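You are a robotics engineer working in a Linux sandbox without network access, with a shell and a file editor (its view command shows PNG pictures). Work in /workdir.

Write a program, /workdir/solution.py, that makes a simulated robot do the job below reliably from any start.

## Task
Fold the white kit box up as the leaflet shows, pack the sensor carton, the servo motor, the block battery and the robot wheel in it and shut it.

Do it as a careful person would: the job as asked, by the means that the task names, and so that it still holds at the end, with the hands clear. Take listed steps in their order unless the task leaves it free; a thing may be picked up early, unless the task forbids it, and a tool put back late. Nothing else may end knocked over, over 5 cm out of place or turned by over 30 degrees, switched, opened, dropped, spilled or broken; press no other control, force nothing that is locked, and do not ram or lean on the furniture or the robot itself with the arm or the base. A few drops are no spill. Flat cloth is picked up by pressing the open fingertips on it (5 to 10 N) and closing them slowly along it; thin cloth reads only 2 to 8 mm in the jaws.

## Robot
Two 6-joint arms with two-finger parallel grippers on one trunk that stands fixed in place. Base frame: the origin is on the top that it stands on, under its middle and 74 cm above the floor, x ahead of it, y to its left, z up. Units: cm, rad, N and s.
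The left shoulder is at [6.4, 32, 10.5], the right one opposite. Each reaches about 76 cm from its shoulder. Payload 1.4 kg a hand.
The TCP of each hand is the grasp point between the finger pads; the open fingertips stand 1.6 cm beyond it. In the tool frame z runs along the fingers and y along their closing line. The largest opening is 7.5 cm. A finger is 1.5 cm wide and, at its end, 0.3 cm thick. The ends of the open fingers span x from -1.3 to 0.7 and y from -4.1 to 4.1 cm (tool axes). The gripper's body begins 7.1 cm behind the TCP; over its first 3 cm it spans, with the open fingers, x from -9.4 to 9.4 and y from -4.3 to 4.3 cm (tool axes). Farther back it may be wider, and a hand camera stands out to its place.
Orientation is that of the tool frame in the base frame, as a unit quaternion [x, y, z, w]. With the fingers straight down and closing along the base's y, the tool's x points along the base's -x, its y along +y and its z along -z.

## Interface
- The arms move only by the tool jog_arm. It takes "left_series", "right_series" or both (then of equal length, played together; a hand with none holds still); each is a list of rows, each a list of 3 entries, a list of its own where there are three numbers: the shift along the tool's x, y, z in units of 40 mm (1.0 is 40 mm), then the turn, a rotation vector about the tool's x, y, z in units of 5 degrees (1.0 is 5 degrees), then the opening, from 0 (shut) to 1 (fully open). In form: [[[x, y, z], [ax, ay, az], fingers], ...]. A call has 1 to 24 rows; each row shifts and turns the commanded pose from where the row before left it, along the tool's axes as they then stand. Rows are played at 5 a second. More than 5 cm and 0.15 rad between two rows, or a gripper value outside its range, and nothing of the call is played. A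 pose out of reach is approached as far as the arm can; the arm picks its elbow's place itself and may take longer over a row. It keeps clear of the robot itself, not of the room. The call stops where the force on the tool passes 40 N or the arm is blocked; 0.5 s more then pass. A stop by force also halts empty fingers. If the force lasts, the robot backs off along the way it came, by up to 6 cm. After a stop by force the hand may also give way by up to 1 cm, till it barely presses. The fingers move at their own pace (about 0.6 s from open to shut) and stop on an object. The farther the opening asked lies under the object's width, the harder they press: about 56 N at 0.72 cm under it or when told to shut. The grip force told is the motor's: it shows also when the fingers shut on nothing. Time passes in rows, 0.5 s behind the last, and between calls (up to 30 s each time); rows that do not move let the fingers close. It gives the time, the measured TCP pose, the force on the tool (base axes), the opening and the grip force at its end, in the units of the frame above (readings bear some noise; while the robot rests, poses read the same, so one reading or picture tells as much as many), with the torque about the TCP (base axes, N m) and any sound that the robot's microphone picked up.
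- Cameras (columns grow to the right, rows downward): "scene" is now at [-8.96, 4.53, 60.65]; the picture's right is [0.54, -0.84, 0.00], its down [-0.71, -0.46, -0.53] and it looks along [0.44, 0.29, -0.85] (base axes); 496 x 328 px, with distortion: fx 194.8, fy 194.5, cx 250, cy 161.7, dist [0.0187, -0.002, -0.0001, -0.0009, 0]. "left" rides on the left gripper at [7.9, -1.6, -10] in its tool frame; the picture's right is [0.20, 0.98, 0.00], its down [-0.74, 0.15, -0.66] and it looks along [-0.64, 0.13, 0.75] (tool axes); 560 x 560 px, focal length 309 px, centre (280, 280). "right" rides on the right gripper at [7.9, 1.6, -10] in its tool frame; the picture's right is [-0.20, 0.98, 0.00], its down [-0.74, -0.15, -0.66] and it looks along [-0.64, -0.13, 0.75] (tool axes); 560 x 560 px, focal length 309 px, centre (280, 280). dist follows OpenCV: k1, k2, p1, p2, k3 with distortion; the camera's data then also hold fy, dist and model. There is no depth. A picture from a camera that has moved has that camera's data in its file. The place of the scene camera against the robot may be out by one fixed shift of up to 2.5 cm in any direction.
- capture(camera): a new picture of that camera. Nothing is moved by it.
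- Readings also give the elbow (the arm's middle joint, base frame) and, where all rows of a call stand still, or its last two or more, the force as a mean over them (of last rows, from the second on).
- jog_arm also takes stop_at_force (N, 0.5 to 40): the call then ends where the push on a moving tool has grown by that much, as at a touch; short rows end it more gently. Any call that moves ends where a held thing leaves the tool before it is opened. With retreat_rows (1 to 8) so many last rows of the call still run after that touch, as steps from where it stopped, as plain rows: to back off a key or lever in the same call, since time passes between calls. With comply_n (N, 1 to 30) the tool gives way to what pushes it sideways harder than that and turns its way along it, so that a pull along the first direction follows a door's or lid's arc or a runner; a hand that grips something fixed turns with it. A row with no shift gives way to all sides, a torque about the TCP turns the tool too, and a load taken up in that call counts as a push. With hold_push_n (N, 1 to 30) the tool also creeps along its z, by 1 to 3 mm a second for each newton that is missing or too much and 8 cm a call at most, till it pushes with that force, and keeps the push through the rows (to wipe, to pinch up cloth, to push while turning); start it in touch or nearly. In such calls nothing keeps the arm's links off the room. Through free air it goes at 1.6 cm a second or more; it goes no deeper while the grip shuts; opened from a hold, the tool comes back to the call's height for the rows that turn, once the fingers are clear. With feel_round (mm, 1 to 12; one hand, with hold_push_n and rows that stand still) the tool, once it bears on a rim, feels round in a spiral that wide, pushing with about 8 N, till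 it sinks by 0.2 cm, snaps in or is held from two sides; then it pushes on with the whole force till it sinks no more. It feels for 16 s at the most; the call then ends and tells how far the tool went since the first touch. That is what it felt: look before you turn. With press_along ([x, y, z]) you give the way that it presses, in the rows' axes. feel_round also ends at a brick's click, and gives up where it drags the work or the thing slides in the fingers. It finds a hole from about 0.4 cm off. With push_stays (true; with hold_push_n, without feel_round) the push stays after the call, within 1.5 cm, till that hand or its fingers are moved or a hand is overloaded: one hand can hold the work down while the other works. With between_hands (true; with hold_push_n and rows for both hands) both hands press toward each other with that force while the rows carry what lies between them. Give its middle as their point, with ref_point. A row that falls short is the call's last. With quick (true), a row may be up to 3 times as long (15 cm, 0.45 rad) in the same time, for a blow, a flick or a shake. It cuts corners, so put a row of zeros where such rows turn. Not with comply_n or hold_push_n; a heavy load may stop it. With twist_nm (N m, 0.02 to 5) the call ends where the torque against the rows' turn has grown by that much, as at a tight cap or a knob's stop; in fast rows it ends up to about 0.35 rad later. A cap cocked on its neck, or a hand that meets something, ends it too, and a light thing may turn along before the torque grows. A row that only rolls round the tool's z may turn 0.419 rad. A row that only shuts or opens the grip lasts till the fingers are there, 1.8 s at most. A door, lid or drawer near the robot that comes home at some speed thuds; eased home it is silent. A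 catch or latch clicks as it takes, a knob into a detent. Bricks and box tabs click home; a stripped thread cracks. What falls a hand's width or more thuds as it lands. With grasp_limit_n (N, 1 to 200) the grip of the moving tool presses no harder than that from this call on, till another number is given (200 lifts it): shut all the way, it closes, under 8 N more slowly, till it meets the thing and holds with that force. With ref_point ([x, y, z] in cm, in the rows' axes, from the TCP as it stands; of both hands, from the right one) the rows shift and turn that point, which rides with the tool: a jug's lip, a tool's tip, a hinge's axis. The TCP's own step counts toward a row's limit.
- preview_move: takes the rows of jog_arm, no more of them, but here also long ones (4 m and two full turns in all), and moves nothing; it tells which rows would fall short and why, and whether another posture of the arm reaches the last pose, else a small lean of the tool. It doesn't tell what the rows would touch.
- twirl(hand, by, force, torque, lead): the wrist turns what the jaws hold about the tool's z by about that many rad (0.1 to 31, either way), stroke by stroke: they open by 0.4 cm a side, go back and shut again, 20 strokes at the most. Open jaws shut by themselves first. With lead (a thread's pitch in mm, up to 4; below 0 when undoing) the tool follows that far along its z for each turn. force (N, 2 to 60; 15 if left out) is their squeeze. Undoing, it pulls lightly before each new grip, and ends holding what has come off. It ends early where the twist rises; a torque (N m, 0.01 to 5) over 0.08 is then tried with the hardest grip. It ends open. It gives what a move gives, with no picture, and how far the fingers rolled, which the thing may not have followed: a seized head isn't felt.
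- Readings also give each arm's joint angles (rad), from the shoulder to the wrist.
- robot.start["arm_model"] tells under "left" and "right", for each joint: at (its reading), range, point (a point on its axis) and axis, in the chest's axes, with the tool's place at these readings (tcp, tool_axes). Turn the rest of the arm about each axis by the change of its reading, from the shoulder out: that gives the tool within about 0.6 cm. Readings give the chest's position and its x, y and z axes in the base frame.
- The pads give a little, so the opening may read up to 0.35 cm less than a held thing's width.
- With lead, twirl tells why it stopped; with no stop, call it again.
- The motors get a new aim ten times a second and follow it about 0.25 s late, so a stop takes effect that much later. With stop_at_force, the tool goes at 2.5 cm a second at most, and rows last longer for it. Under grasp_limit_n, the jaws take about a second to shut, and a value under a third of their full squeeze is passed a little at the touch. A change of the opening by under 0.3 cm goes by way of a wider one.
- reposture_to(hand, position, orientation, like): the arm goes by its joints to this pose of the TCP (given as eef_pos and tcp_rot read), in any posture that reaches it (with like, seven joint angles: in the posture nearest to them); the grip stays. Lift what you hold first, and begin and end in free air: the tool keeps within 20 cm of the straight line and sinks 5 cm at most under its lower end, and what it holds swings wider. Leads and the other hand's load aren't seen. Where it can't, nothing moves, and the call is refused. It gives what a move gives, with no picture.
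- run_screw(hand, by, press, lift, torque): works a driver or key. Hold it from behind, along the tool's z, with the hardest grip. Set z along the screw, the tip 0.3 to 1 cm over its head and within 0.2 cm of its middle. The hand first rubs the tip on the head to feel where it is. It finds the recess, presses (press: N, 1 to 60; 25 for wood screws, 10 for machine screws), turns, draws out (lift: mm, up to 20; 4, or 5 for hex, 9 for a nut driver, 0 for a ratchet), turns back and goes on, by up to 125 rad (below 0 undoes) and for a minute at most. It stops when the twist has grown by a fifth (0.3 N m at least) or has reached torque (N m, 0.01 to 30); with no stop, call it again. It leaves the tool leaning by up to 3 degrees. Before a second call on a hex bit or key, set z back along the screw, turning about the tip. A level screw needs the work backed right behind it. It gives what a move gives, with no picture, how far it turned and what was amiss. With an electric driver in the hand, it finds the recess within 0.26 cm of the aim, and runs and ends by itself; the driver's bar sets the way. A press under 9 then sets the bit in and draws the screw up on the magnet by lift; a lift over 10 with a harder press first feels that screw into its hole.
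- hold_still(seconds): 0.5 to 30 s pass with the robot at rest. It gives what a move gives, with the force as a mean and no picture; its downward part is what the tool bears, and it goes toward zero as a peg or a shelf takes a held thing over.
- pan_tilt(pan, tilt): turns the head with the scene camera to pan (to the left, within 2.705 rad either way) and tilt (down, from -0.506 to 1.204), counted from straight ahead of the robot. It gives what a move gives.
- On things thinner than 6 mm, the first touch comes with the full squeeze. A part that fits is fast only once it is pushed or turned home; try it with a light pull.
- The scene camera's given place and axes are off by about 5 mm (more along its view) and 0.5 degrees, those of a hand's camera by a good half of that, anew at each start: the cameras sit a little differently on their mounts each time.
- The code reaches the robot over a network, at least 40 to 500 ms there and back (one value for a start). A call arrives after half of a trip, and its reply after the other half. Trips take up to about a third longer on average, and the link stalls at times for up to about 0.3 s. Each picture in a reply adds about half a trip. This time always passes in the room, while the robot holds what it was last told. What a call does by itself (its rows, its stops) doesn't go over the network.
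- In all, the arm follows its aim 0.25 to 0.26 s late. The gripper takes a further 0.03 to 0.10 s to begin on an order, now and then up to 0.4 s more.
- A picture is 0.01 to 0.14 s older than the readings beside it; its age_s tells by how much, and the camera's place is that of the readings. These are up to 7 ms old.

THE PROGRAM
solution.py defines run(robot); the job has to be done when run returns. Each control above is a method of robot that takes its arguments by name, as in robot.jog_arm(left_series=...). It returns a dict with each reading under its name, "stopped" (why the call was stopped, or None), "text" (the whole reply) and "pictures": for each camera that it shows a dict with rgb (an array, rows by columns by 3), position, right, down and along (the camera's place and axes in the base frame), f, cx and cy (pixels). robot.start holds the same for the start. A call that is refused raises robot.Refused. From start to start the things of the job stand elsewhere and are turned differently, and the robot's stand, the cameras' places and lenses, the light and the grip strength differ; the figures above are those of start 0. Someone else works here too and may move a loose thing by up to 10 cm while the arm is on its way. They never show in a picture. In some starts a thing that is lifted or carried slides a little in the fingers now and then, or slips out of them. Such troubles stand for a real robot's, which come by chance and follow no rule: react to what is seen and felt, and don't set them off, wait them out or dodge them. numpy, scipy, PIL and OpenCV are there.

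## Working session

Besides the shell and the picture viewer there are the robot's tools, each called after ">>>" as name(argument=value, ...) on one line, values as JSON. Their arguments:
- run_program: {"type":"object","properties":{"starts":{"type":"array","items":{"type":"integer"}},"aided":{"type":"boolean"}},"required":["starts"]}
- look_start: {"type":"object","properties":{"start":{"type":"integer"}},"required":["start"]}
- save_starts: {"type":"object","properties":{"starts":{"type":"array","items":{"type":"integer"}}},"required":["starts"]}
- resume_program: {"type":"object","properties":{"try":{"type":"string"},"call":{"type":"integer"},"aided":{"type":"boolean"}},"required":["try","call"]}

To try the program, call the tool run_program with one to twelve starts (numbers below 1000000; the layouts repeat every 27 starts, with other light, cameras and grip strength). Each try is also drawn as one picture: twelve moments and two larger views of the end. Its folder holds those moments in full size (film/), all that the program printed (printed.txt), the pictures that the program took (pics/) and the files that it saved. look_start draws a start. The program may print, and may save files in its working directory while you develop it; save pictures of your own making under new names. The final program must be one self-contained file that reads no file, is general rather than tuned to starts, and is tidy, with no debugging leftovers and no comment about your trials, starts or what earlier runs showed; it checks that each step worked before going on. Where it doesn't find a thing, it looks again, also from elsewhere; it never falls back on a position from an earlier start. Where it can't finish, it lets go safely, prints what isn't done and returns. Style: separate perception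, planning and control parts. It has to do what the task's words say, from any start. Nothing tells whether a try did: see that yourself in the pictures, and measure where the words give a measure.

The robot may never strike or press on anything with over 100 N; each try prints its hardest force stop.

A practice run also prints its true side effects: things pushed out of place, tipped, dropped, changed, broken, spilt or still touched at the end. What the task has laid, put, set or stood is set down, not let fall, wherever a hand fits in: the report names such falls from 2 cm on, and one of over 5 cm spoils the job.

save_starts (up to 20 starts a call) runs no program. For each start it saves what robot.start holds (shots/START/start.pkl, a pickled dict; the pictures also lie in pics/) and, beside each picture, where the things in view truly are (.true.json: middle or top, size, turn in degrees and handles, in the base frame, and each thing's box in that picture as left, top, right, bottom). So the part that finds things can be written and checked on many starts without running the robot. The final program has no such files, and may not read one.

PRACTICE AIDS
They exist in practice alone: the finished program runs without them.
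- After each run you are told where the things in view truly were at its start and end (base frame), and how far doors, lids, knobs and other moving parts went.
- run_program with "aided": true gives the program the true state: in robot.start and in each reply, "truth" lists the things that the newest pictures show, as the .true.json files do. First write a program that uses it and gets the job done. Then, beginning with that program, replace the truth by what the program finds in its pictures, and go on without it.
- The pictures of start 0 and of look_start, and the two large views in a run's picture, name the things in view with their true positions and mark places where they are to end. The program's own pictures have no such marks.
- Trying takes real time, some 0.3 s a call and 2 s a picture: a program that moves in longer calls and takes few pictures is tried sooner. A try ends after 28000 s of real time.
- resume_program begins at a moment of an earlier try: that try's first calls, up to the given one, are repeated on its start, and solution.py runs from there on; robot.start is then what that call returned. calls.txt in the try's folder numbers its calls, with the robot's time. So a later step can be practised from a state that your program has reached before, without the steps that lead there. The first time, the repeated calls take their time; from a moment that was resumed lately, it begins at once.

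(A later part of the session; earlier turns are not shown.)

```bash
cd /workdir; sed -n 75,235p src/c_plan.py; grep -n "class Estimate" src/b_track.py
```

```text
PARKED_BALLS = {hand: arm_balls(hand, PARKED, FULL_OPENING) for hand in HANDS}
ARMS_APART = 1.3


def occupied(centres, radii):
    """All balls that count toward the other arm, given those at an arm's stops and those at its aims."""
    (true, aimed), fingers = centres, 2 * len(FINGER_BALLS)
    return np.vstack([*true, *aimed[:, fingers:]]), np.r_[np.tile(radii, len(true)), np.tile(radii[fingers:] - 0.7, len(aimed))]


class Solid:
    """A convex body, given by its faces."""

    def __init__(self, corners):
        self.faces = np.unique(ConvexHull(corners).equations.round(4), axis=0)

    def distance(self, points):
        return functools.reduce(np.maximum, (points @ face[:3] + face[3] for face in self.faces))


def raised_panels(states, names=tuple(PANELS)):
    """The panels that stand off the table in any of these states of the box, each with its placement."""
    found = {}
    for angles in states:
        for name in names:
            R, t = placement(name, angles)
            corners = PANELS[name].outline @ R[:, :2].T + t
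            if corners[:, 2].max() > 0.35:
                found[name, corners.round(1).tobytes()] = PANELS[name], R, t, corners.min(0), corners.max(0)
    return list(found.values())


def card_clearance(centres, radii, panels, enough=3.0):
    """The least room between these panels and each set of balls in the box frame."""
    points, sizes = centres.reshape(-1, 3), np.broadcast_to(radii, centres.shape[:-1]).ravel()
    gaps = np.full(len(points), enough)
    low = np.flatnonzero(points[:, 2] - sizes < max([high[2] for *_, high in panels], default=0) + enough)
    points, sizes = points[low], sizes[low]
    for panel, R, t, lowest, highest in panels:
        near = np.flatnonzero(np.maximum(lowest - points, points - highest).max(1) < sizes + enough)
        local = (points[near] - t) @ R
        beside = (local[:, :2] @ panel.normals.T - (panel.outline * panel.normals).sum(1)).max(1, initial=0)
        gaps[low[near]] = np.minimum(gaps[low[near]], np.hypot(beside, local[:, 2] - CARD / 2) - CARD / 2 - sizes[near])
    return gaps.reshape(centres.shape[:-1]).min(-1, initial=enough)


def body_clearance(hand, centres, radii):
    """Room toward the mast, the arm's own upper arm and the feet of both arms."""
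    own = len(radii) - 11
    hand_balls, upper_arm = (centres[..., :own, :], radii[:own]), (centres[..., -4:, :], np.array([4, 4.5, 5.5, 7]))
    feet = [np.hypot(np.linalg.norm(centres[..., :own, :2] - shoulder(arm)[:2], axis=-1), np.maximum(centres[..., :own, 2] - top, 0)) - size
            for arm, top, size in ((hand, 8, FOOT_RADIUS - 1.5), (OTHER[hand], 12, FOOT_RADIUS))]
    feet += [np.linalg.norm(np.maximum(abs(centres[..., :own, :] - shoulder(hand) * [1, 1, 0]) - FOOT_PLATE, 0), axis=-1) - 0.5]
    return np.min([(np.linalg.norm(centres[..., :2], axis=-1) - MAST_RADIUS - np.minimum(radii, 4.4)).min(-1),
                   mutual_clearance(hand_balls, upper_arm), (np.min(feet, 0) - radii[:own]).min(-1)], 0)


def mutual_clearance(a, b):
    squares = (a[0] ** 2).sum(-1)[..., :, None] + (b[0] ** 2).sum(-1)[..., None, :] - 2 * a[0] @ np.swapaxes(b[0], -1, -2)
    return (np.sqrt(np.maximum(squares, 0)) - a[1][:, None] - b[1]).min((-1, -2))


class Room:
    """What the arms have to keep clear of."""

    def __init__(self, estimate):
        self.estimate, self.solids, self.walls, self.table_edges = estimate, {}, [], []
        self.rng = np.random.default_rng(0)

    def furnish(self, edges, kinds):
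        """Takes in the table's edges and what lies beyond each."""
        self.table_edges, self.walls = edges, [edge - 0.5 * Z for edge, kind in zip(edges, kinds) if kind == 'wall']
        for (a, b, c), kind in zip(edges, kinds):
            if kind == 'bench':
                self.solids['bench', a, b] = Solid(block((80, 300, 12), (-c - 44, 0)) @ turn(Z, np.arctan2(b, a)).T)

    def table_margin(self, points):
        return np.min([points[..., :2] @ edge[:2] + edge[2] for edge in self.table_edges] + [0 * points[..., 0] + 50], 0)

    def card_room(self, points):
        """Room for card at these points toward the things that stand about, and toward the robot's feet."""
        things = [points[..., :2] @ wall[:2] + wall[2] for wall in self.walls] + [solid.distance(points) for solid in self.solids.values()]
        feet = np.min([np.linalg.norm(points[..., :2] - foot[:2], axis=-1) - radius
                       for foot, radius in ((0 * X, 3.8), (shoulder('left'), 5), (shoulder('right'), 5))], 0)
        return np.min(things + [np.where(points[..., 2] > 1.5, feet - 0.5, 50)], 0), feet

    def fixed_clearance(self, centres, radii):
        """Room toward the table, the walls and the things that stand about."""
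        gaps = [centres[..., 2] - CARD] + [centres[..., :2] @ wall[:2] + wall[2] for wall in self.walls]
        return (np.min(gaps + [solid.distance(centres) for solid in self.solids.values()], 0) - radii).min(-1)

    def box_clearance(self, centres, radii, panels):
        return card_clearance((centres - self.estimate.origin) @ self.estimate.heading, radii, panels)

    def clearance(self, hand, q, opening, other, panels):
        balls = arm_balls(hand, q, opening)
        return np.min([self.fixed_clearance(*balls), body_clearance(hand, *balls) + 1, self.box_clearance(*balls, panels),
                       mutual_clearance(balls, other) - 0.5], 0)

    def route(self, hand, start, goal, opening, other, margin=2.0):
        """Joint angles by way of which an arm gets from start to goal through free air, or None."""
        rng, scale = self.rng, np.array([30, 30, 25, 20, 17, 10])
        clearance = functools.partial(self.clearance, hand, opening=opening, other=other, panels=raised_panels([self.estimate.angles]))
        ends = clearance(np.array([start, goal]))

        def free(a, b):
            q = np.linspace(a, b, int(np.linalg.norm((b - a) * scale) / 1.5) + 2)
            needed = np.minimum(margin, np.min([gap - 0.3 + 0.1 * np.linalg.norm((q - end) * scale, axis=1)
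                                                for gap, end in zip(ends, (start, goal))], 0))
            return (clearance(q) >= needed).all()

        if free(start, goal):
            return [goal]
        for count, spread, margin in ((120, 0.3, margin), (400, 0.5, margin), (300, 0.3, np.clip(ends.min() - 0.5, 0.2, 1))):
            q = start + rng.uniform(-0.1, 1.1, (count, 1)) * (goal - start) + rng.normal(0, spread, (count, 6)) - [0, 0.15, 0.15, 0, 0, 0]
            lifted = [inverse(hand, p + way * d, R)[0] for p, R in (forward(hand, start), forward(hand, goal))
                      for way in (Z, -R[:, 2]) for d in (3, 7)]
            drawn_in = [np.r_[base, end[1:] - [back, 0.1, -0.15, 0, 0]] for end in (start, goal) for back in (0.2, 0.5)
                        for base in np.linspace(start[0], goal[0], 4)]
            q = np.clip(np.vstack([lifted, drawn_in, q]), JOINT_MIN + 0.06, JOINT_MAX - 0.06)
            q = np.vstack([start, goal, q[clearance(q) > margin]])
            lengths = np.linalg.norm((q[:, None] - q) * scale, axis=-1) + 3
            checked = set()
            for _ in range(250):
                cost, before = dijkstra(lengths ** 1.1, indices=0, return_predecessors=True)
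                if np.isinf(cost[1]):
                    break
                path = [1]
                while path[-1]:
                    path.append(before[path[-1]])
                for a, b in zip(path, path[1:]):
                    if (a, b) not in checked and not free(q[a], q[b]):
                        lengths[a, b] = lengths[b, a] = 0
                        break
                    checked.add((a, b))
                else:
                    return [q[i] for i in path[-2::-1]]
        return self.explore(start, goal, free)

    def explore(self, start, goal, free):
        """A way out of a tight spot, found by growing a tree of short free moves from both ends; or None."""
        trees = [[start]], [[goal]]
        for k in range(1600):
            tree, other = trees[k % 2], trees[1 - k % 2]
            q = tree[self.rng.integers(len(tree))][-1] + self.rng.normal(0, self.rng.choice([0.08, 0.2, 0.4]), 6)
            q = np.clip(q, JOINT_MIN + 0.06, JOINT_MAX - 0.06)
            branch, mate = (ways[np.linalg.norm([way[-1] - q for way in ways], axis=1).argmin()] for ways in (tree, other))
            if free(branch[-1], q):
                tree.append(branch + [q])
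                if free(q, mate[-1]):
                    rest, way = (tree[-1] + mate[::-1])[::1 - 2 * (k % 2)], []
                    while len(rest) > 1:
                        rest = rest[next((i for i in range(len(rest) - 1, 1, -1) if free(rest[0], rest[i])), 1):]
                        way.append(rest[0])
                    return way
        return None
312:class Estimate:
```

```bash
cd /workdir; sed -n '/^class EdgeFit/,$p' src/b_track.py
```

```text
class EdgeFit:
    """Fits the camera's pose in the box frame and some hinge angles to the card's edges in a picture."""

    SURPRISE = 9  # how much better angles that were not expected have to match

    def __init__(self, view, eye, axes, angles, hinges, covariance):
        self.view, self.eye, self.axes, self.angles, self.hinges = view, eye, axes, angles, hinges
        self.prior, self.prior_weight = covariance, np.linalg.inv(covariance)
        self.image = np.log(view.rgb[..., 2].astype(np.float32) + 25)
        self.sharp, self.brown = cv2.GaussianBlur(self.image, (0, 0), 0.8), brown_lines(view)
        self.to_brown = np.minimum(cv2.distanceTransform((self.brown < 0.5).astype(np.uint8), cv2.DIST_L2, 3), 99)
        self.rng = np.random.default_rng(0)

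    def state(self, x):
        angles = {**self.angles, **{name: self.angles.get(name, 0) + a for name, a in zip(self.hinges, x[6:])}}
        return self.eye + x[:3], from_rotvec(x[3:6]) @ self.axes, angles

    def edges(self, x):
        eye, axes, angles = self.state(x)
        edges = Edges(self.view, eye, axes, angles)
        return edges, edges.shifts(eye, self.hinges)

    def near_brown(self, pixels, reach):
        return np.exp(-0.5 * (nearest(self.to_brown, pixels) / reach) ** 2)

    def search(self, x, covariance, blur, count, keep):
        """The best few of many random guesses, judged on a blurred picture."""
        edges, shifts = self.edges(x)
        pick = self.rng.permutation(len(edges.pixels))[:160]
        soft = cv2.GaussianBlur(self.image, (0, 0), blur)
        slope = np.dstack([cv2.Sobel(soft, cv2.CV_32F, 1, 0), cv2.Sobel(soft, cv2.CV_32F, 0, 1)]) * blur / 8
        slope[self.view.hidden > 0] = 0
        slope[[0, -1]], slope[:, [0, -1]] = 0, 0
        steps = self.rng.standard_normal((count, len(x))) @ np.linalg.cholesky(covariance).T
        steps[0] = 0
        moved = (steps @ shifts[pick].reshape(-1, len(x)).T).reshape(count, -1, 2)
        fall = -(nearest(slope, edges.pixels[pick] + moved) * edges.normals[pick]).sum(-1)
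        score = np.tanh(np.where(edges.darkens[pick], fall, abs(fall) / 2) / 0.05) @ (1 - edges.cut[pick])
        score += 2 * self.near_brown(edges.cut_pixels[pick] + moved, blur) @ edges.cut[pick]
        score -= 0.3 * (((x + steps) @ self.prior_weight) * (x + steps)).sum(1)
        return x + steps[distinct(score, moved, 2 * blur, keep)]

    def refine(self, x, reaches=(8, 6, 4, 3, 2)):
        """Draws each edge to the nearest step in the picture, in ever shorter reaches."""
        for reach in reaches:
            edges, shifts = self.edges(x)
            offsets = np.arange(-reach - 1, reach + 1.01, 0.5)
            across = edges.normals[:, None] * offsets[:, None]
            values = sample(self.sharp, edges.pixels[:, None] + across)
            fall = values[:, :-2] - values[:, 2:]
            fall = np.where(edges.darkens[:, None], fall, abs(fall))
            trust = 1 - 0.8 * edges.cut[:, None] * (1 - self.near_brown(edges.cut_pixels[:, None] + across[:, 1:-1], 1.5))
            best = (trust * np.minimum(fall, 0.12 + fall / 8) * np.exp(-0.5 * (offsets[1:-1] / reach) ** 2))[:, 1:-1].argmax(1) + 1
            rows = np.arange(len(best))
            before, peak, after = (fall[rows, best + k] for k in (-1, 0, 1))
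            found = offsets[best + 1] + 0.25 * np.clip((after - before) / (2 * peak - before - after + 1e-6), -2, 2)
            strength = np.clip((peak - 0.015) / 0.03, 0, 1) * trust[rows, best]
            J = np.einsum('ni,nik->nk', edges.normals, shifts)
            step = np.zeros(len(x))
            for _ in range(5):
                weight = strength * (0.3 + 0.7 * edges.darkens) / (1 + ((found - J @ step) / (0.3 * reach)) ** 2) / max(1.5, reach / 3) ** 2
                information = J.T @ (J * weight[:, None]) + self.prior_weight
                step = np.linalg.solve(information, J.T @ (weight * found) - self.prior_weight @ x)
            x = x + step
        stepped = (abs(found - J @ step) < 1.0) & (peak > 0.03)
        matched = np.maximum(stepped * (1 - 0.3 * edges.cut), (edges.cut > 0.2) * self.near_brown(edges.cut_pixels + shifts @ step, 1.2))
        score, weight = edges.weight @ (2 * matched - 0.8) - 0.5 * x @ self.prior_weight @ x, edges.weight.sum()
        return Fit(x, self.state(x)[2], np.linalg.inv(information), edges, weight, edges.weight @ matched / (weight + 1e-9), score)

    def rivals(self, fit, group):
        """Other angles for a group of hinges, anywhere in their range, at which their edges would lie on brown lines."""
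        eye, axes, angles = self.state(fit.x)
        now = np.array([angles[name] for name in group])
        tried = np.vstack([now, self.rng.uniform(-60 if group[0] in FRONT_EARS + BACK_EARS else -3, 125 if len(group) == 1 else 100,
                                                 ((160, 1200, 5000)[len(group) - 1], len(group)))])
        placed, faces = {PANELS[group[0]].parent: placement(PANELS[group[0]].parent, angles)}, []
        for i in CARRIED[group[0]]:
            name, panel = list(PANELS.items())[i]
            (R, t), S = placed[panel.parent], turn(panel.axis, np.radians(tried[:, group.index(name)] if name in group else angles[name]))
            placed[name] = R, t = R @ S, t + np.einsum('...ij,...j->...i', R, panel.pivot - S @ panel.pivot)
            points, outward = (values[EDGE_PANEL == i][::2] @ np.swapaxes(R, 1, 2) for values in (EDGE_POINT, EDGE_OUTWARD))
            faces.append(cut_faces(self.view, eye, axes, points + t[:, None], outward))
        pixels, cut = (np.concatenate(parts, 1) for parts in zip(*faces))
        score = (cut * (2 * self.near_brown(pixels, 2.5 + len(group) / 2) - 0.5)).sum(1)
        score[(abs(tried - now).max(1) < 5) | (score < max(2, 0.8 * score[0]))] = -np.inf
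        return [dict(zip(group, tried[k])) for k in distinct(score, pixels, 8, len(group) + 1)]

    def refit(self, fit, angles):
        """The fit that comes of starting from these angles."""
        fitter, index = copy.copy(self), [6 + self.hinges.index(name) for name in angles]
        fitter.angles, fitter.prior, x = {**self.angles, **angles}, self.prior.copy(), fit.x.copy()
        fitter.prior[index, index], x[index] = 100, 0
        fitter.prior_weight = np.linalg.inv(fitter.prior)
        return fitter, fitter.refine(x, (5, 4, 3, 2))

    def solve(self, hints):
        x = np.zeros(len(self.prior))
        edges, shifts = self.edges(x)
        if len(edges.pixels) < 20:
            return None
        spread = np.sqrt(np.einsum('nik,kl,nil->n', shifts, self.prior, shifts).mean())
        starts, covariance = [x], self.prior * 1.5
        for blur, count in ((6, 8000), (3, 3000)):
            if spread > blur:
                starts = [y for start in starts for y in self.search(start, covariance, blur, count, 5 if len(starts) == 1 else 1)]
                J = shifts.reshape(-1, len(x))
                covariance = np.linalg.inv(self.prior_weight + 3 * J.T @ J / len(J) / (2 * blur) ** 2)
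        fit = max((self.refine(start) for start in starts), key=lambda fit: fit.score)
        fitter, spreads = self, dict(zip(self.hinges, np.sqrt(np.diag(self.prior))[6:]))
        for group in [group for group in HINGE_GROUPS if group[0] in self.hinges]:
            hinted = [{name: hint[name] for name in group} for hint in hints if group[0] in hint and max(spreads[name] for name in group) > 2.5]
            for angles in [hint for hint in hinted if any(abs(hint[name] - fit.angles[name]) > 6 for name in group)] + fitter.rivals(fit, group):
                other_fitter, other = fitter.refit(fit, angles)
                surprise = min(sum(((other.angles[name] - self.angles[name]) / spreads[name]) ** 2 / 2 for name in group), self.SURPRISE)
                if other.score - 1 - surprise * (1 + (min(spreads[name] for name in group) < 2)) > fit.score:
                    fitter, fit = other_fitter, other
        return fit


def distinct(score, pixels, apart, count):
    """The best few guesses whose pixels lie well apart."""
    chosen = []
    for k in np.argsort(-score)[:200]:
        if len(chosen) < count and np.isfinite(score[k]) and all(np.linalg.norm(pixels[k] - pixels[j], axis=1).mean() > apart for j in chosen):
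            chosen.append(k)
    return chosen


class Estimate:
    """A Kalman filter over the errors of both arms and the pose of the box on the table.

    Each arm has 18 errors: its joints' zeros, the seat of its hand and the seat of its base.
    """

    ARM_SPREAD = np.r_[[0.012] * 3, [0.04] * 3, [0.25] * 3, [0.02] * 3, [0.3] * 3, [0.01] * 3]
    PICTURE_SPREAD = np.r_[[0.07] * 3, [0.003] * 3]
    SLOT = {'left': slice(0, 18), 'right': slice(18, 36), 'box': slice(36, 39)}

    def __init__(self):
        self.x = np.zeros(39)
        self.covariance = np.diag(np.r_[self.ARM_SPREAD, self.ARM_SPREAD, 1, 1, 1] ** 2)
        self.camera_seat = {hand: np.zeros(3) for hand in HANDS}
        self.angles = {name: 0.0 for name in HINGES}
        self.former, self.angle_spread = dict(self.angles), dict(self.angles)

    @property
    def origin(self):
        return np.array([*self.x[36:38], 0])

    @property
    def heading(self):
        return turn(Z, self.x[38])

    def place_box(self, pose, shift, twist):
        self.x[36:] = pose
        self.covariance[36:], self.covariance[:, 36:] = 0, 0
        self.box_may_have_moved(shift, twist)

    def box_may_have_moved(self, shift, twist):
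        self.covariance[36:, 36:] += np.diag([shift, shift, twist]) ** 2

    def doubt_everything(self):
        self.box_may_have_moved(1.8, 0.1)
        self.angle_spread = {name: spread and max(spread, 5) for name, spread in self.angle_spread.items()}

    def expect(self, name, angle, spread):
        self.former[name], self.angles[name], self.angle_spread[name] = self.angles[name], angle, spread

    @staticmethod
    def sensitivity(hand, q, at):
        points, _, _, R = arm_chain(hand, q)
        seat = np.block([[R, -skew(at - points[-1]) @ R], [0 * R, R]])
        base = np.block([[np.eye(3), -skew(at - shoulder(hand) * [1, 1, 0])], [0 * R, np.eye(3)]])
        return np.hstack([jacobian(hand, q, at), seat, base])

    def true_pose(self, hand, q):
        """Where the TCP truly is when the joints read q."""
        x = self.x[self.SLOT[hand]]
        points, _, _, R = arm_chain(hand, q + x[:6])
        wrist, R, lean = points[-1] + R @ x[6:9], R @ from_rotvec(x[9:12]), from_rotvec(x[15:])
        foot = shoulder(hand) * [1, 1, 0]
        return foot + x[12:15] + lean @ (wrist + R @ (WRIST_TO_TCP - self.camera_seat[hand]) - foot), lean @ R

    def joints_for(self, hand, p, R):
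        """The joint readings at which the TCP truly has this pose."""
        x = self.x[self.SLOT[hand]]
        foot, lean = shoulder(hand) * [1, 1, 0], from_rotvec(x[15:])
        wrist = foot + (p - R @ (WRIST_TO_TCP - self.camera_seat[hand]) - foot - x[12:15]) @ lean
        R = lean.T @ R @ from_rotvec(x[9:12]).T
        return inverse(hand, wrist + R @ (WRIST_TO_TCP - x[6:9]), R)[0] - x[:6]

    def correct(self, view, hand, q):
        """Moves the camera of a hand's picture to where it truly is."""
        (p, R), (true_p, true_R) = forward(hand, q), self.true_pose(hand, q)
        view.position = true_p + true_R @ ((view.position - p) @ R + self.camera_seat[hand])
        view.axes = true_R @ R.T @ view.axes

    def observation(self, hand, q, position):
        """How the state moves a hand camera against the box, in the box's axes."""
        H = np.zeros((6, 39))
        H[:, self.SLOT[hand]] = self.sensitivity(hand, q, position)
        H[:2, 36:38], H[:3, 38], H[5, 38] = -np.eye(2), np.cross(position - self.origin, Z), -1
        return np.kron(np.eye(2), self.heading.T) @ H

    def prior(self, view, hand, q):
        """The hinges that may have turned, and how unsure they and the camera's pose against the box are."""
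        H = self.observation(hand, q, view.position)
        hinges = [name for group in HINGE_GROUPS if any(self.angle_spread[name] for name in group) for name in group]
        prior = np.diag(np.r_[self.PICTURE_SPREAD, [max(self.angle_spread[name], 0.5) for name in hinges]] ** 2)
        prior[:6, :6] += H @ self.covariance @ H.T
        return H, hinges, prior

    def doubt_after(self, view, hand, q, wanted):
        """How unsure the wanted hinges would be after this view, and how many points of edges it would show."""
        _, hinges, prior = self.prior(view, hand, q)
        eye = (view.position - self.origin) @ self.heading
        edges = Edges(view, eye, self.heading.T @ view.axes, self.angles)
        J = np.einsum('ni,nik->nk', edges.normals, edges.shifts(eye, hinges)) * np.maximum(0.3 * edges.cut, np.where(edges.darkens, 0.12, 0.05))[:, None]
        spread = np.sqrt(np.diag(np.linalg.inv(J.T @ J + np.linalg.inv(prior))))[6:]
        return sum(spread[hinges.index(name)] for name in wanted if name in hinges), edges.weight.sum()

    def fit_box(self, view, hand, q, least_support):
        """Fits the box in a corrected picture and takes in what that tells: True if it matches, None if too little of it is in view."""
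        H, hinges, prior = self.prior(view, hand, q)
        fit = self.last_fit = EdgeFit(view, (view.position - self.origin) @ self.heading, self.heading.T @ view.axes, self.angles, hinges, prior).solve([self.former, SPRUNG])
        if fit is None or fit.weight < 25:
            return None
        if fit.support < least_support or fit.x[:6] @ np.linalg.solve(prior[:6, :6], fit.x[:6]) > 60:
            return False
        gain = self.covariance @ H.T @ np.linalg.inv(prior[:6, :6])
        self.x = self.x + gain @ fit.x[:6]
        self.covariance = self.covariance - gain @ (prior[:6, :6] - fit.covariance[:6, :6]) @ gain.T
        self.angles = fit.angles
        for name, variance in zip(hinges, np.diag(fit.covariance)[6:]):
            self.angle_spread[name] = max(np.sqrt(variance), 0.7)
        return True


def hide_robot(view, arms):
    """Hides the mast, the feet and these balls of the arms."""
    for balls in [MAST, (np.array([shoulder(hand) * [1, 1, 0.4] for hand in HANDS]), [5.5] * 2), *arms]:
        view.hide_balls(*balls)


def hide_own_hand(view, p, R, opening):
    for finger in (1, -1):
        for a, b in zip(FINGER_SECTIONS, FINGER_SECTIONS[1:]):
            corners = [(x, finger * (opening / 2 + y), z) for z, back, thick in (a, b) for x in (FINGER_FRONT, back) for y in (0, thick)]
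            view.hide(p + np.array(corners) @ R.T)
    view.hide(p + np.array(list(itertools.product((-9.4, 0.9), (-5.2, 5.2), (-6.3, -12)))) @ R.T)


# The ends of the open fingers as their outlines show them to the hand's camera, in the tool frame.
OUTLINED_TIPS = np.array([[0.56, -3.96, 1.55], [0.56, 3.96, 1.55]])


def fingertip_pixel(grey, near):
    """The end of the dark finger that points up the picture near this pixel, or None."""
    left, top = (near - [26, 26]).astype(int)
    window = cv2.resize(grey[top:top + 60, left:left + 52], None, fx=4, fy=4, interpolation=cv2.INTER_LINEAR)
    dark, bright = np.percentile(window, 6), np.median(window[:100])
    labels = cv2.connectedComponents((window < (dark + bright) / 2).astype(np.uint8))[1]
    rows, columns = np.nonzero(labels == np.bincount(labels[-1], minlength=2)[1:].argmax() + 1)
    if bright - dark < 35 or len(rows) < 1500 or not 20 < rows.min() < 190:
        return None
    end = np.sort(rows)[20]
    return np.array([left + (columns[(rows > end + 6) & (rows < end + 24)].mean() + 0.5) / 4, top + (end + 0.5) / 4]) - 0.5


def camera_seat_error(grey, view, p, R):
    """How far the hand's camera sits from its stated place, in the tool's axes, judged by the open fingers."""
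    tips = p + OUTLINED_TIPS @ R.T
    stated = view.project(tips)
    seen = [fingertip_pixel(grey, pixel) for pixel in stated]
    if any(pixel is None for pixel in seen):
        return None
    motions = [np.broadcast_to(-a, tips.shape) for a in R.T] + [np.cross(tips - view.position, view.axes[:, 2])]
    J = np.column_stack([(view.project(tips + 1e-3 * m) - stated).ravel() / 1e-3 for m in motions])
    weights = np.diag(1 / np.array([0.3, 0.3, 0.3, 0.006]) ** 2)
    return np.linalg.solve(J.T @ J / 0.25 + weights, J.T @ (np.array(seen) - stated).ravel() / 0.25)[:3]
```

```bash
cd /workdir; grep -n "SPRUNG" src/*.py | head -3; tools/o.sh 046 95 0 9999 "^lifted|^bent|^held|^ready|^ look" | cut -c1-125 | head -150
```

```text
src/b_track.py:180:SPRUNG = dict(zip(FRONT_PARTS, (50, 5, 76)))  # how the front rests once it has been rolled and has not caught
src/b_track.py:408:        fit = self.last_fit = EdgeFit(view, (view.position - self.origin) @ self.heading, self.heading.T @ view.axes, self.angles, hinges, prior).solve([self.former, SPRUNG])
room [38 40 38 84.] box [25.39 22.43 2.96] 0.74 tray [11.64 52.14] 0.82 leaflet [-24.54 29.91] 0.45 t0 box [25.7, 22.7] 93.0
== EdgeLift ('side', 1) t92 
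left t116 [4.9 13.8 13.7] F[-1 -1 3.] 
== EdgeLift ('side', 1) t116 
left t137 [7.2 9.2 10.8] F[-0 -1 3.] S+=15
== Overbend ('side', 1) t137 
left t198 [-1.5 19.3 10.2] F[-2 1 2.] S+=83 fe+=-0 be+=-0
== EdgeLift ('side', -1) t198 
left t231 [2.6 -7.9 10 ] F[-0 1 2.] S-=15 box [25.6, 23.1] 94.0
== Overbend ('side', -1) t231 
left t288 [-2.3 -15.4 8.9] F[1 -2 2.] fe-=-14 S-=88 be-=-14
== move inner wall t288 
goal [22 2 340.03] 3.3 14 t288 
slid t333 [-7.1 -1.1 9.1] F[0 -0 -0.] S-=88 box [20.9, 2.8] 70.0 t0 est [22.1 2.1 -20.6]
== EdgeLift inner wall t333 
left t364 [14.3 1 9.3] F[-0 -0 -1.] WT=1 IW=9 box [20.6, 3.0] 70.0
== EdgeLift inner wall t364 
left t389 [10.5 2.1 10.7] F[-0 -0 -1.] WT=1 IW=14 box [20.6, 2.9] 69.0
== EarFold ('front ear', 1) t389 
left t421 [4 13.9 8.2] F[1 0 0.] fe+=89
== EarFold ('front ear', -1) t421 
left t463 [4.9 -2.5 14.2] F[0 -1 2.] fe-=90
== move ('back ear', 1) t463 
goal [24 0 190.01] 4.3 0 t463 
slid t507 [0.1 -5.3 15.4] F[0 0 1.] S+=83 box [23.2, 0.6] -79.0 t0 est [24.3 0.2 -169.2]
== EarFold ('back ear', 1) t507 
left t538 [-3.1 6.3 13.3] F[0 -0 2.] be+=90
== EarFold ('back ear', -1) t538 
left t574 [-4.1 -5.6 11.9] F[-0 0 0.] be-=89
== Square ('side', 1) t574 
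left t604 [3.4 3.9 13.1] F[-0 0 4.] S+=84
== Square ('side', -1) t604 
left t629 [-4.7 -12.2 12.2] F[0 0 3.] S-=88
== move front wall t629 
goal [28 6 300.02] 0.7 54 t629 
slid t678 [4.9 5.2 10.3] F[0 -2 3.] S+=84 box [26.9, 6.7] 30.0 t0 est [27.9 6.2 -61 ]
== move front wall t678 
goal [28 10 280.02] 1.7 39 t678 
slid t719 [-5.5 3.6 13.8] F[-1 -1 2.] box [27.2, 10.3] 11.0 t0 est [28.4 9.8 -79.5]
== FrontRoll front wall t719 
shut t753 [6.4 -0.4 2.6] F[0 0 -2.] w0.87 FW=91 WT=55 IW=123 S+=88
top t773 [6.7 5.2 6.2] F[1 0 -1.] WT=57 IW=122 box [27.2, 10.3] 11.0
eased t778 [6.3 0 2.3] F[-0 -0 1.] w0.89 WT=72 IW=108 box [27.1, 10.3] 11.0
eased t782 [6.3 0 2.3] F[-0 -0 1.] w0.90 WT=75 IW=105
 ! heard click, click
rocked t786 [6.1 0.1 2.2] F[0 -0 -0.] w0.89 WT=81 IW=99 S+=89 box [27.1, 10.6] 10.0
left t798 [2.1 -9.9 9.7] F[0 -1 1.] WT=80 box [27.0, 10.6] 11.0
== EdgeLift ('wing', 1) t798 
left t835 [-8 -4.5 10.2] F[-1 0 -1.] box [27.0, 10.6] 11.0
== EdgeLift ('wing', 1) t835 
left t862 [-8.9 -0.8 13.4] F[1 -2 4.] box [26.3, 10.3] 10.0
== EdgeLift flap t862 
left t890 [-27.6 4.2 11.7] F[-0 -0 -3.] FL=23 box [26.3, 10.2] 10.0
== Overbend flap t890 
left t948 [-16.1 -1.8 14.5] F[0 0 0.] FL=102
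== move ('wing', 1) t948 
goal [14 8 140.01] 4.0 4 t948 
slid t1000 [-4.2 -4.7 13 ] F[0 -0 2.] WT=78 box [19.4, 9.7] -99.0 t0 est [20.6 9.4 -189.6]
slid t1024 [-9.3 -6.4 14.5] F[0 1 0.] box [13.0, 8.5] -129.0 t0 est [14 8.1 -220 ]
== Overbend ('wing', 1) t1024 
left t1079 [-13 7.3 11 ] F[2 0 -2.] W+=103
== EdgeLift ('wing', -1) t1079 
left t1109 [-14.7 -16.9 12.6] F[-0 0 2.] W-=21
== Overbend ('wing', -1) t1109 
left t1161 [-9.1 -10.3 12.6] F[-0 1 -1.] W-=103
== LidLift back wall t1161 
left t1198 [-15.4 6.7 14.5] F[0 -1 -1.] BW=16 box [13.2, 8.8] -129.0
== LidSwing back wall t1198 
left t1249 [-9.3 0.9 13.6] F[-0 1 -2.] LID=1 box [13.1, 8.8] -129.0
see sensor carton [17.85 48.22] 92 0.98 t1261 box [13.1, 8.8] -129.0
see servo motor [9.15 48.42] 264 0.97 t1261 
see block battery [9.3 57.33] 277 0.89 t1261 
see robot wheel [17.77 57 ] 122 0.88 t1261 
see servo motor [9.11 48.23] 264 0.94 t1283 
== pack sensor carton t1283 
see sensor carton [17.95 48.22] 93 0.95 t1286 
taken t1296 [21.9 -33 0.7] F[1 -0 -4.] w5.27 
down t1309 [1.9 -3.3 0.6] F[0 0 -6.] w5.27 BW=46
== pack servo motor t1312 
see servo motor [9.64 48.32] 262 0.85 t1315 
taken t1324 [28.4 -27.8 0.9] F[1 -0 -4.] w5.30 
down t1338 [-2.8 -3.3 0.7] F[-1 0 -7.] w5.30 box [13.1, 8.8] -129.0
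== pack block battery t1340 box [13.1, 8.8] -129.0
see block battery [9.28 57.25] 270 0.87 t1348 
taken t1358 [34.3 -34.4 0.8] F[-0 -1 -2.] w4.56 
down t1375 [2.1 3.1 0.6] F[0 0 -6.] w4.56 
== pack robot wheel t1378 
see robot wheel [17.8 57 ] 19 0.85 t1387 
taken t1397 [27.5 -39.7 0.7] F[0 -0 -3.] w4.62 
down t1415 [-2.3 2.9 0.6] F[-1 1 -6.] w4.62 
see sensor carton [14.7 12.43] 51 0.96 t1421 
see servo motor [18.23 10 ] 232 0.94 t1421 
see block battery [10.45 7.6 ] 412 0.96 t1421 
see robot wheel [13.85 5.15] 79 0.89 t1421 
== move lid t1421 
goal [28 2 50.] 0.8 7 t1421 
slid t1470 [-8 -2.8 15.4] F[0 1 -1.] W-=84 box [26.6, 3.2] 144.0 t0 est [27.5 3 -306.9]
== move front wall t1470 
goal [28 -18 130.01] 0.9 55 t1470 
slid t1533 [-9.1 -0.6 11.4] F[0 -0 3.] S-=90 box [27.2, -17.6] -140.0 t0 est [28 -18.1 -230.5]
== FrontRoll front wall t1533 
 look l False 124 0.51 FW100~5(90) IW6~5(101) fe+81~5(90) LID3~5(-0)
BLOCKED the box is not where it was t1555 box [27.1, -18.0] -139.0
== FrontRoll front wall t1578 box [27.1, -18.1] -139.0
BLOCKED the box has moved t1589 
== FrontRoll front wall t1604 
BLOCKED stopped in row 10 (right hand): the force on the tool passed its limit at 40 N ( t1629 box [26.5, -18.7] -140.0
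== move front wall t1638 
goal None 0.0 59 t1638 
== FrontRoll front wall t1638 
 look l False 113 0.52 FW95~5(90) IW23~5(102) LID5~5(-1)
BLOCKED the box is not where it was t1701 box [26.6, -18.7] -139.0
== FrontRoll front wall t1726 box [26.6, -18.6] -139.0
shut t1771 [6.3 -3.3 2.2] F[0 3 -0.] w0.86 
top t1791 [4.2 4.8 5.4] F[4 2 2.] box [26.8, -18.7] -138.0
eased t1796 [5.9 -1.8 3.3] F[-1 1 -2.] w0.89 WT=88 IW=92 box [26.9, -18.7] -138.0
eased t1800 [5.9 -1.8 3.3] F[-1 1 -3.] w0.88 WT=93 IW=87
rocked t1803 [5.3 -1.9 3.2] F[1 -0 -1.] w0.93 WT=95 IW=86 BW=37 box [27.3, -19.3] -141.0
top t1824 [4.2 4.8 5.2] F[4 2 1.] box [27.6, -19.2, 0.3] -139.0 t1
eased t1829 [5.2 -1.9 3.2] F[1 -0 -1.] w0.92 box [27.7, -19.2] -138.0
eased t1832 [5.2 -1.9 3.2] F[2 -0 -1.] w0.94 
rocked t1836 [4.9 -1.9 3.1] F[2 -0 -1.] w0.94 box [28.0, -19.4] -139.0
top t1857 [4 5 5.4] F[4 2 1.] box [28.1, -19.4, 0.4] -138.0 t2
eased t1862 [5 -2 3.2] F[2 -0 -0.] w0.94 box [28.2, -19.2] -137.0
eased t1866 [5 -2 3.2] F[2 -0 -0.] w0.94 box [28.2, -19.2] -136.0
rocked t1869 [4.8 -2 3.1] F[2 -0 -1.] w0.94 box [28.3, -19.4] -138.0
left t1893 [2.1 -10.7 13.9] F[1 0 -1.] WT=94 LID=-1
== move lid t1893 
goal [26 -12 240.02] 0.7 9 t1893 
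slid t1944 [-5.4 -2.4 13.2] F[3 1 10.] box [25.8, -12.1] -30.0 t0 est [26.7 -12.4 -120.5]
== LidShut lid t1944 
holds t1967 [4.8 8.9 0.2] F[-0 -1 -5.] S+=92 box [25.7, -12.0] -30.0
BLOCKED the holding hand has slipped off t1967 
== move front wall t1974 box [25.0, -11.1] -30.0
goal [26 6 260.02] 1.6 10 t1974 
slid t2031 [0.7 -6.1 13.2] F[3 -0 8.] S-=90 box [25.6, 6.1] -11.0 t0 est [26.8 5.8 -101.5]
== FrontRoll front wall t2031 
BLOCKED stopped in row 17 (right hand): the force on the tool passed its limit at 40 N ( t2069 WT=91 IW=88 box [25.6, 6.1] -1
== move front wall t2093 
goal [24 -8 120.01] 0.7 24 t2093 
slid t2162 [-7 -3.3 15.8] F[-0 1 2.] box [23.3, -6.8] -148.0 t0 est [24.4 -7.2 -238.4]
Not done: shut the lid (the front wall does not stay folded).
end t2172 est [24.4 -7.2 -238.4]
```

```bash
cd /workdir; for s in 81 97 106; do echo "#### $s"; t=$(grep -m1 -oE "^see sensor.* t[0-9]+" runs/046_start$s/out.txt | grep -oE "t[0-9]+$" | tr -d t); tools/o.sh 046 $s $((t-5)) 9999 "^lifted|^bent|^held|^ready|^ look" | cut -c1-125 | head -48; done
```

```text
#### 81
room [38 40 38 84.] box [24.2 19.09 11.64] 0.73 tray [23.4 52.86] 0.55 leaflet [-21.39 34.42] 0.66 t0 
== EdgeLift ('side', 1) t83 box [24.1, 19.1] 101.0
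left t101 [7.2 12.9 14.4] F[-0 -1 3.] box [24.1, 19.0] 101.0
== EdgeLift ('side', -1) t101 
left t123 [2.4 -8.8 12.3] F[-0 1 1.] box [24.0, 19.8] 101.0
== Overbend ('side', -1) t123 
left t175 [-1.5 -10.9 15.2] F[-0 -1 2.] S-=83 fe-=-0 be-=-0
== move ('side', 1) t175 
goal [22 0 330.02] 4.4 0 t175 
slid t209 [3.7 -0.9 14.6] F[-0 1 2.] box [22.9, 0.3] 59.0 t0 est [21.8 0.1 -29.9]
== Overbend ('side', 1) t209 
left t267 [-2.4 12.8 8.1] F[0 0 1.] S+=81 fe+=-1 be+=-1
== EdgeLift inner wall t267 
left t297 [10.4 -2.5 14.1] F[-1 -0 2.] box [23.0, 0.3] 59.0
== Overbend ('side', 1) t297 
BLOCKED the box has moved t308 box [23.0, 0.3] 59.0
== EdgeLift inner wall t312 
left t342 [11 0.2 13.4] F[0 1 -1.] WT=1 IW=10 box [23.1, 0.3] 59.0
== EarFold ('front ear', 1) t342 
left t373 [3.6 14.6 9.3] F[1 -1 -1.] fe+=89
== EarFold ('front ear', -1) t373 
left t408 [8.2 -1.2 12.6] F[0 -0 1.] fe-=89
== move ('back ear', 1) t408 
goal [24 0 190.01] 4.4 0 t408 
slid t446 [-6.6 -1 13.6] F[1 -0 1.] S+=81 box [25.3, 0.5] -80.0 t0 est [24.3 0.5 -168.9]
== EarFold ('back ear', 1) t446 
left t473 [-3 6.3 13.4] F[-0 -0 1.] be+=89
== EarFold ('back ear', -1) t473 
left t508 [-5.1 -5.4 11.8] F[-0 0 2.] be-=89
== Square ('side', 1) t508 
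left t533 [-0.4 1.7 12.1] F[-0 -0 0.] S+=81
== Square ('side', -1) t533 
left t555 [-1.6 -8.1 13.1] F[1 -0 5.] S-=83
== move front wall t555 
goal [28 6 300.02] 0.9 50 t555 
slid t599 [-1.4 -2.3 9.2] F[0 0 2.] S+=81 box [29.0, 5.8] 29.0 t0 est [27.9 5.7 -60.4]
== FrontRoll front wall t599 
BLOCKED stopped in row 4 (left hand): the arm was blocked (hand on something outside); t t636 FW=89 WT=34 IW=111 S+=86 S-=86 
 look r False 115 0.28 FW-0~12(39) WT4~12(14) IW4~12(50)
== move front wall t658 FW=39 WT=14 IW=50 S+=81 fe+=87 S-=83 fe-=88 box [22.8, 12.3] 37.0
goal [22 8 260.02] 0.8 52 t658 
slid t705 [-9.1 5.3 10.8] F[2 2 8.] box [21.5, 8.6] -9.0 t0 est [20.4 8.5 -98.9]
slid t723 [-6.4 2.9 15.5] F[1 1 6.] box [21.4, 8.6] -11.0 t0 est [20.4 8.5 -100.6]
slid t741 [-5 6.8 13.6] F[1 1 8.] S+=81 box [21.5, 8.7] -11.0 t0 est [20.6 8.6 -100.5]
slid t758 [-4.2 6.7 12.9] F[2 1 11.] S+=81 box [21.1, 8.7] -10.0 t0 est [20 8.5 -100.4]
slid t775 [-8.7 7.3 12.8] F[2 1 7.] S+=81 box [21.3, 8.7] -10.0 t0 est [20.3 8.5 -100.2]
slid t792 [-3.8 9 13.4] F[2 1 10.] box [21.4, 8.6] -11.0 t0 est [20.3 8.5 -101.2]
== move front wall t792 
#### 97
room [6 106 78 44.] box [18.3 -14.61 284.04] 0.55 tray [20.53 -55.29] 0.55 leaflet [54.68 -10.06] 0.50 t0 
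== EdgeLift ('side', 1) t95 box [18.5, -14.3] 15.0
left t122 [-7.1 7.6 11.1] F[-0 -2 3.] box [18.1, -14.3] 14.0
== Overbend ('side', 1) t122 
left t187 [-1.9 12.4 11.5] F[1 -0 0.] fe+=-13 S+=88 be+=-13 box [18.0, -14.4] 14.0
== move ('side', -1) t187 
goal [22 2 10.] 4.2 1 t187 
slid t223 [-3.9 2.2 10.2] F[0 1 1.] box [23.2, 1.9] 100.0 t0 est [22 2 369.6]
== EdgeLift ('side', -1) t223 
left t253 [4.8 -10.9 12.8] F[-0 1 4.] 
== EdgeLift ('side', -1) t253 
left t279 [3.3 -9.2 11.1] F[0 0 3.] S-=15
== Overbend ('side', -1) t279 
left t337 [-2 -14.2 11.4] F[0 2 -0.] S-=83 fe-=-1 be-=-1
== EdgeLift inner wall t337 
left t368 [9.1 3.4 9.6] F[-1 0 1.] WT=2 IW=7 box [23.0, 1.4] 100.0
== EdgeLift inner wall t368 
left t394 [11.7 3.2 9 ] F[-0 0 1.] WT=2 IW=9 box [22.9, 1.4] 101.0
== EdgeLift inner wall t394 
left t421 [13.5 1.3 9.4] F[-1 0 1.] WT=3 IW=11 box [22.9, 1.5] 101.0
== EarFold ('front ear', 1) t421 
left t457 [3.6 5.5 12.1] F[-1 -1 -1.] fe+=90
== EarFold ('front ear', -1) t457 
left t494 [2.9 -8.9 14.5] F[-1 -0 1.] fe-=91
== move ('back ear', 1) t494 
goal [14 -12 180.01] 3.8 27 t494 
slid t543 [-3.7 -0.1 12.3] F[-0 1 -0.] S+=89 S-=83 box [15.3, -11.8] -90.0 t0 est [14.4 -11.7 540.3]
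== EarFold ('back ear', -1) t543 
left t580 [-4.3 -7.2 14.7] F[0 -0 1.] be-=90
== EarFold ('back ear', 1) t580 
 ! right hand out of reach row 12 (row 12: the arm can't take that pose from this posture; short by 0.8 cm and 0.017 rad)
BLOCKED the arm does not reach there t604 S+=88
 ! right hand out of reach row 1 (row 1: joint 4 at its end (1 is at the shoulder); short by 1.0 cm and 0.07 rad)
 look r None None 
== move ('back ear', 1) t617 box [15.4, -11.8] -90.0
goal [18 -2 140.01] 2.3 29 t617 
slid t675 [-5.4 -2.6 14.9] F[-0 1 1.] S-=83 box [19.0, -2.2] -130.0 t0 est [18.2 -2 500.5]
== EarFold ('back ear', 1) t675 
left t714 [-6.3 5.5 12.6] F[-1 -1 7.] be+=90
== Square ('side', 1) t714 
left t747 [-9.8 9.3 15.4] F[0 0 7.] 
== Square ('side', -1) t747 
left t773 [-4.6 -11.8 9.5] F[0 0 -0.] S-=83
== move front wall t773 
goal [26 -18 120.01] 1.7 46 t773 
slid t825 [-2.8 4.2 13.5] F[1 2 4.] box [27.1, -18.0] -150.0 t0 est [26.3 -17.9 480.7]
== FrontRoll front wall t825 
shut t865 [6.3 0 1.9] F[0 -0 0.] w0.85 FW=90 WT=69 IW=111
#### 106
room [40 40 68 54.] box [17.48 -18.45 314.67] 0.54 tray [38.82 7.84] 0.75 leaflet [-26.1 2.9] 0.51 t0 
== EdgeLift ('side', 1) t86 box [16.9, -19.2] 44.0
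left t109 [7.5 7.4 13 ] F[1 -1 1.] box [16.8, -19.2] 44.0
== EdgeLift ('side', 1) t109 
left t130 [0.1 7.9 10.4] F[0 -0 1.] S+=11 box [16.5, -19.5] 43.0
== Overbend ('side', 1) t130 
left t183 [-1.6 12.8 9 ] F[0 1 1.] fe+=-10 S+=86 be+=-10
== move ('side', -1) t183 
goal [20 -2 300.02] 4.0 5 t183 
slid t221 [0.3 4.1 9.3] F[0 -1 2.] box [20.3, -2.5] 30.0 t0 est [20 -2.4 300.3]
== EdgeLift ('side', -1) t221 
left t253 [-3 -9.5 9.1] F[0 0 0.] 
== Overbend ('side', -1) t253 
left t313 [-0.2 -8.5 14 ] F[0 0 1.] 
== Overbend ('side', -1) t313 
left t375 [-0.9 -12.5 14.6] F[0 0 1.] S-=79
== EdgeLift inner wall t375 
left t405 [8.4 -2.2 10.7] F[-1 -0 4.] IW=13 WT=1 box [20.9, -2.0] 27.0
== move ('front ear', 1) t405 
goal [24 -16 0.] 3.0 20 t405 
slid t454 [-0.3 3.2 12.6] F[0 -1 0.] box [24.6, -15.9] 90.0 t0 est [24.5 -15.9 359.9]
== EarFold ('front ear', 1) t454 
left t495 [4.7 2.9 13.3] F[-0 0 2.] fe+=89 box [24.6, -16.0] 90.0
== EarFold ('front ear', -1) t495 
left t529 [9.8 -8.6 13.1] F[-0 0 1.] fe-=89
== EarFold ('back ear', 1) t529 
BLOCKED stopped in row 6 (left hand): the force on the tool passed its limit at 40 N (th t554 box [24.6, -16.0] 90.0
== EarFold ('back ear', 1) t563 
BLOCKED stopped in row 6 (left hand): the force on the tool passed its limit at 40 N (th t583 
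== move ('back ear', 1) t593 
goal [24 -16 180.01] 4.2 3 t593 
 look r False 161 0.13 S-88~5(79) S+72~5(85) be+-10~5(-76)
 look r False 210 0.19 S-88~5(79) S+72~5(85) be+-10~5(-76)
refind [23.45 -7.46 457.52] 0.55 t643 S-=79 S+=85 be+=-76 box [19.1, -8.8] -163.0
refind [23.16 -6.96 457.69] 0.54 t657 
slid t666 [-12.8 1.6 12.6] F[1 1 1.] be+=-74 est [18.8 -8 466.5]
slid t693 [1.8 -4.7 12.8] F[0 -0 3.] S-=79 be+=-62 box [24.6, -16.7] -90.0 t0 est [24.5 -16.6 539.1]
== EarFold ('back ear', 1) t693 
BLOCKED the box has moved t710 
== EarFold ('back ear', 1) t716 
left t743 [-6.1 9.4 10.2] F[0 -0 2.] S+=70 be+=89
== EarFold ('back ear', -1) t743 
left t783 [-6.2 -10 16.7] F[1 -0 2.] be-=90
== Square ('side', 1) t783 
left t812 [-4.2 10.6 14.1] F[0 -0 3.] S+=87
== Square ('side', -1) t812 
left t834 [-6.3 -7.5 10.6] F[-0 1 3.] S-=79
== move front wall t834 
```

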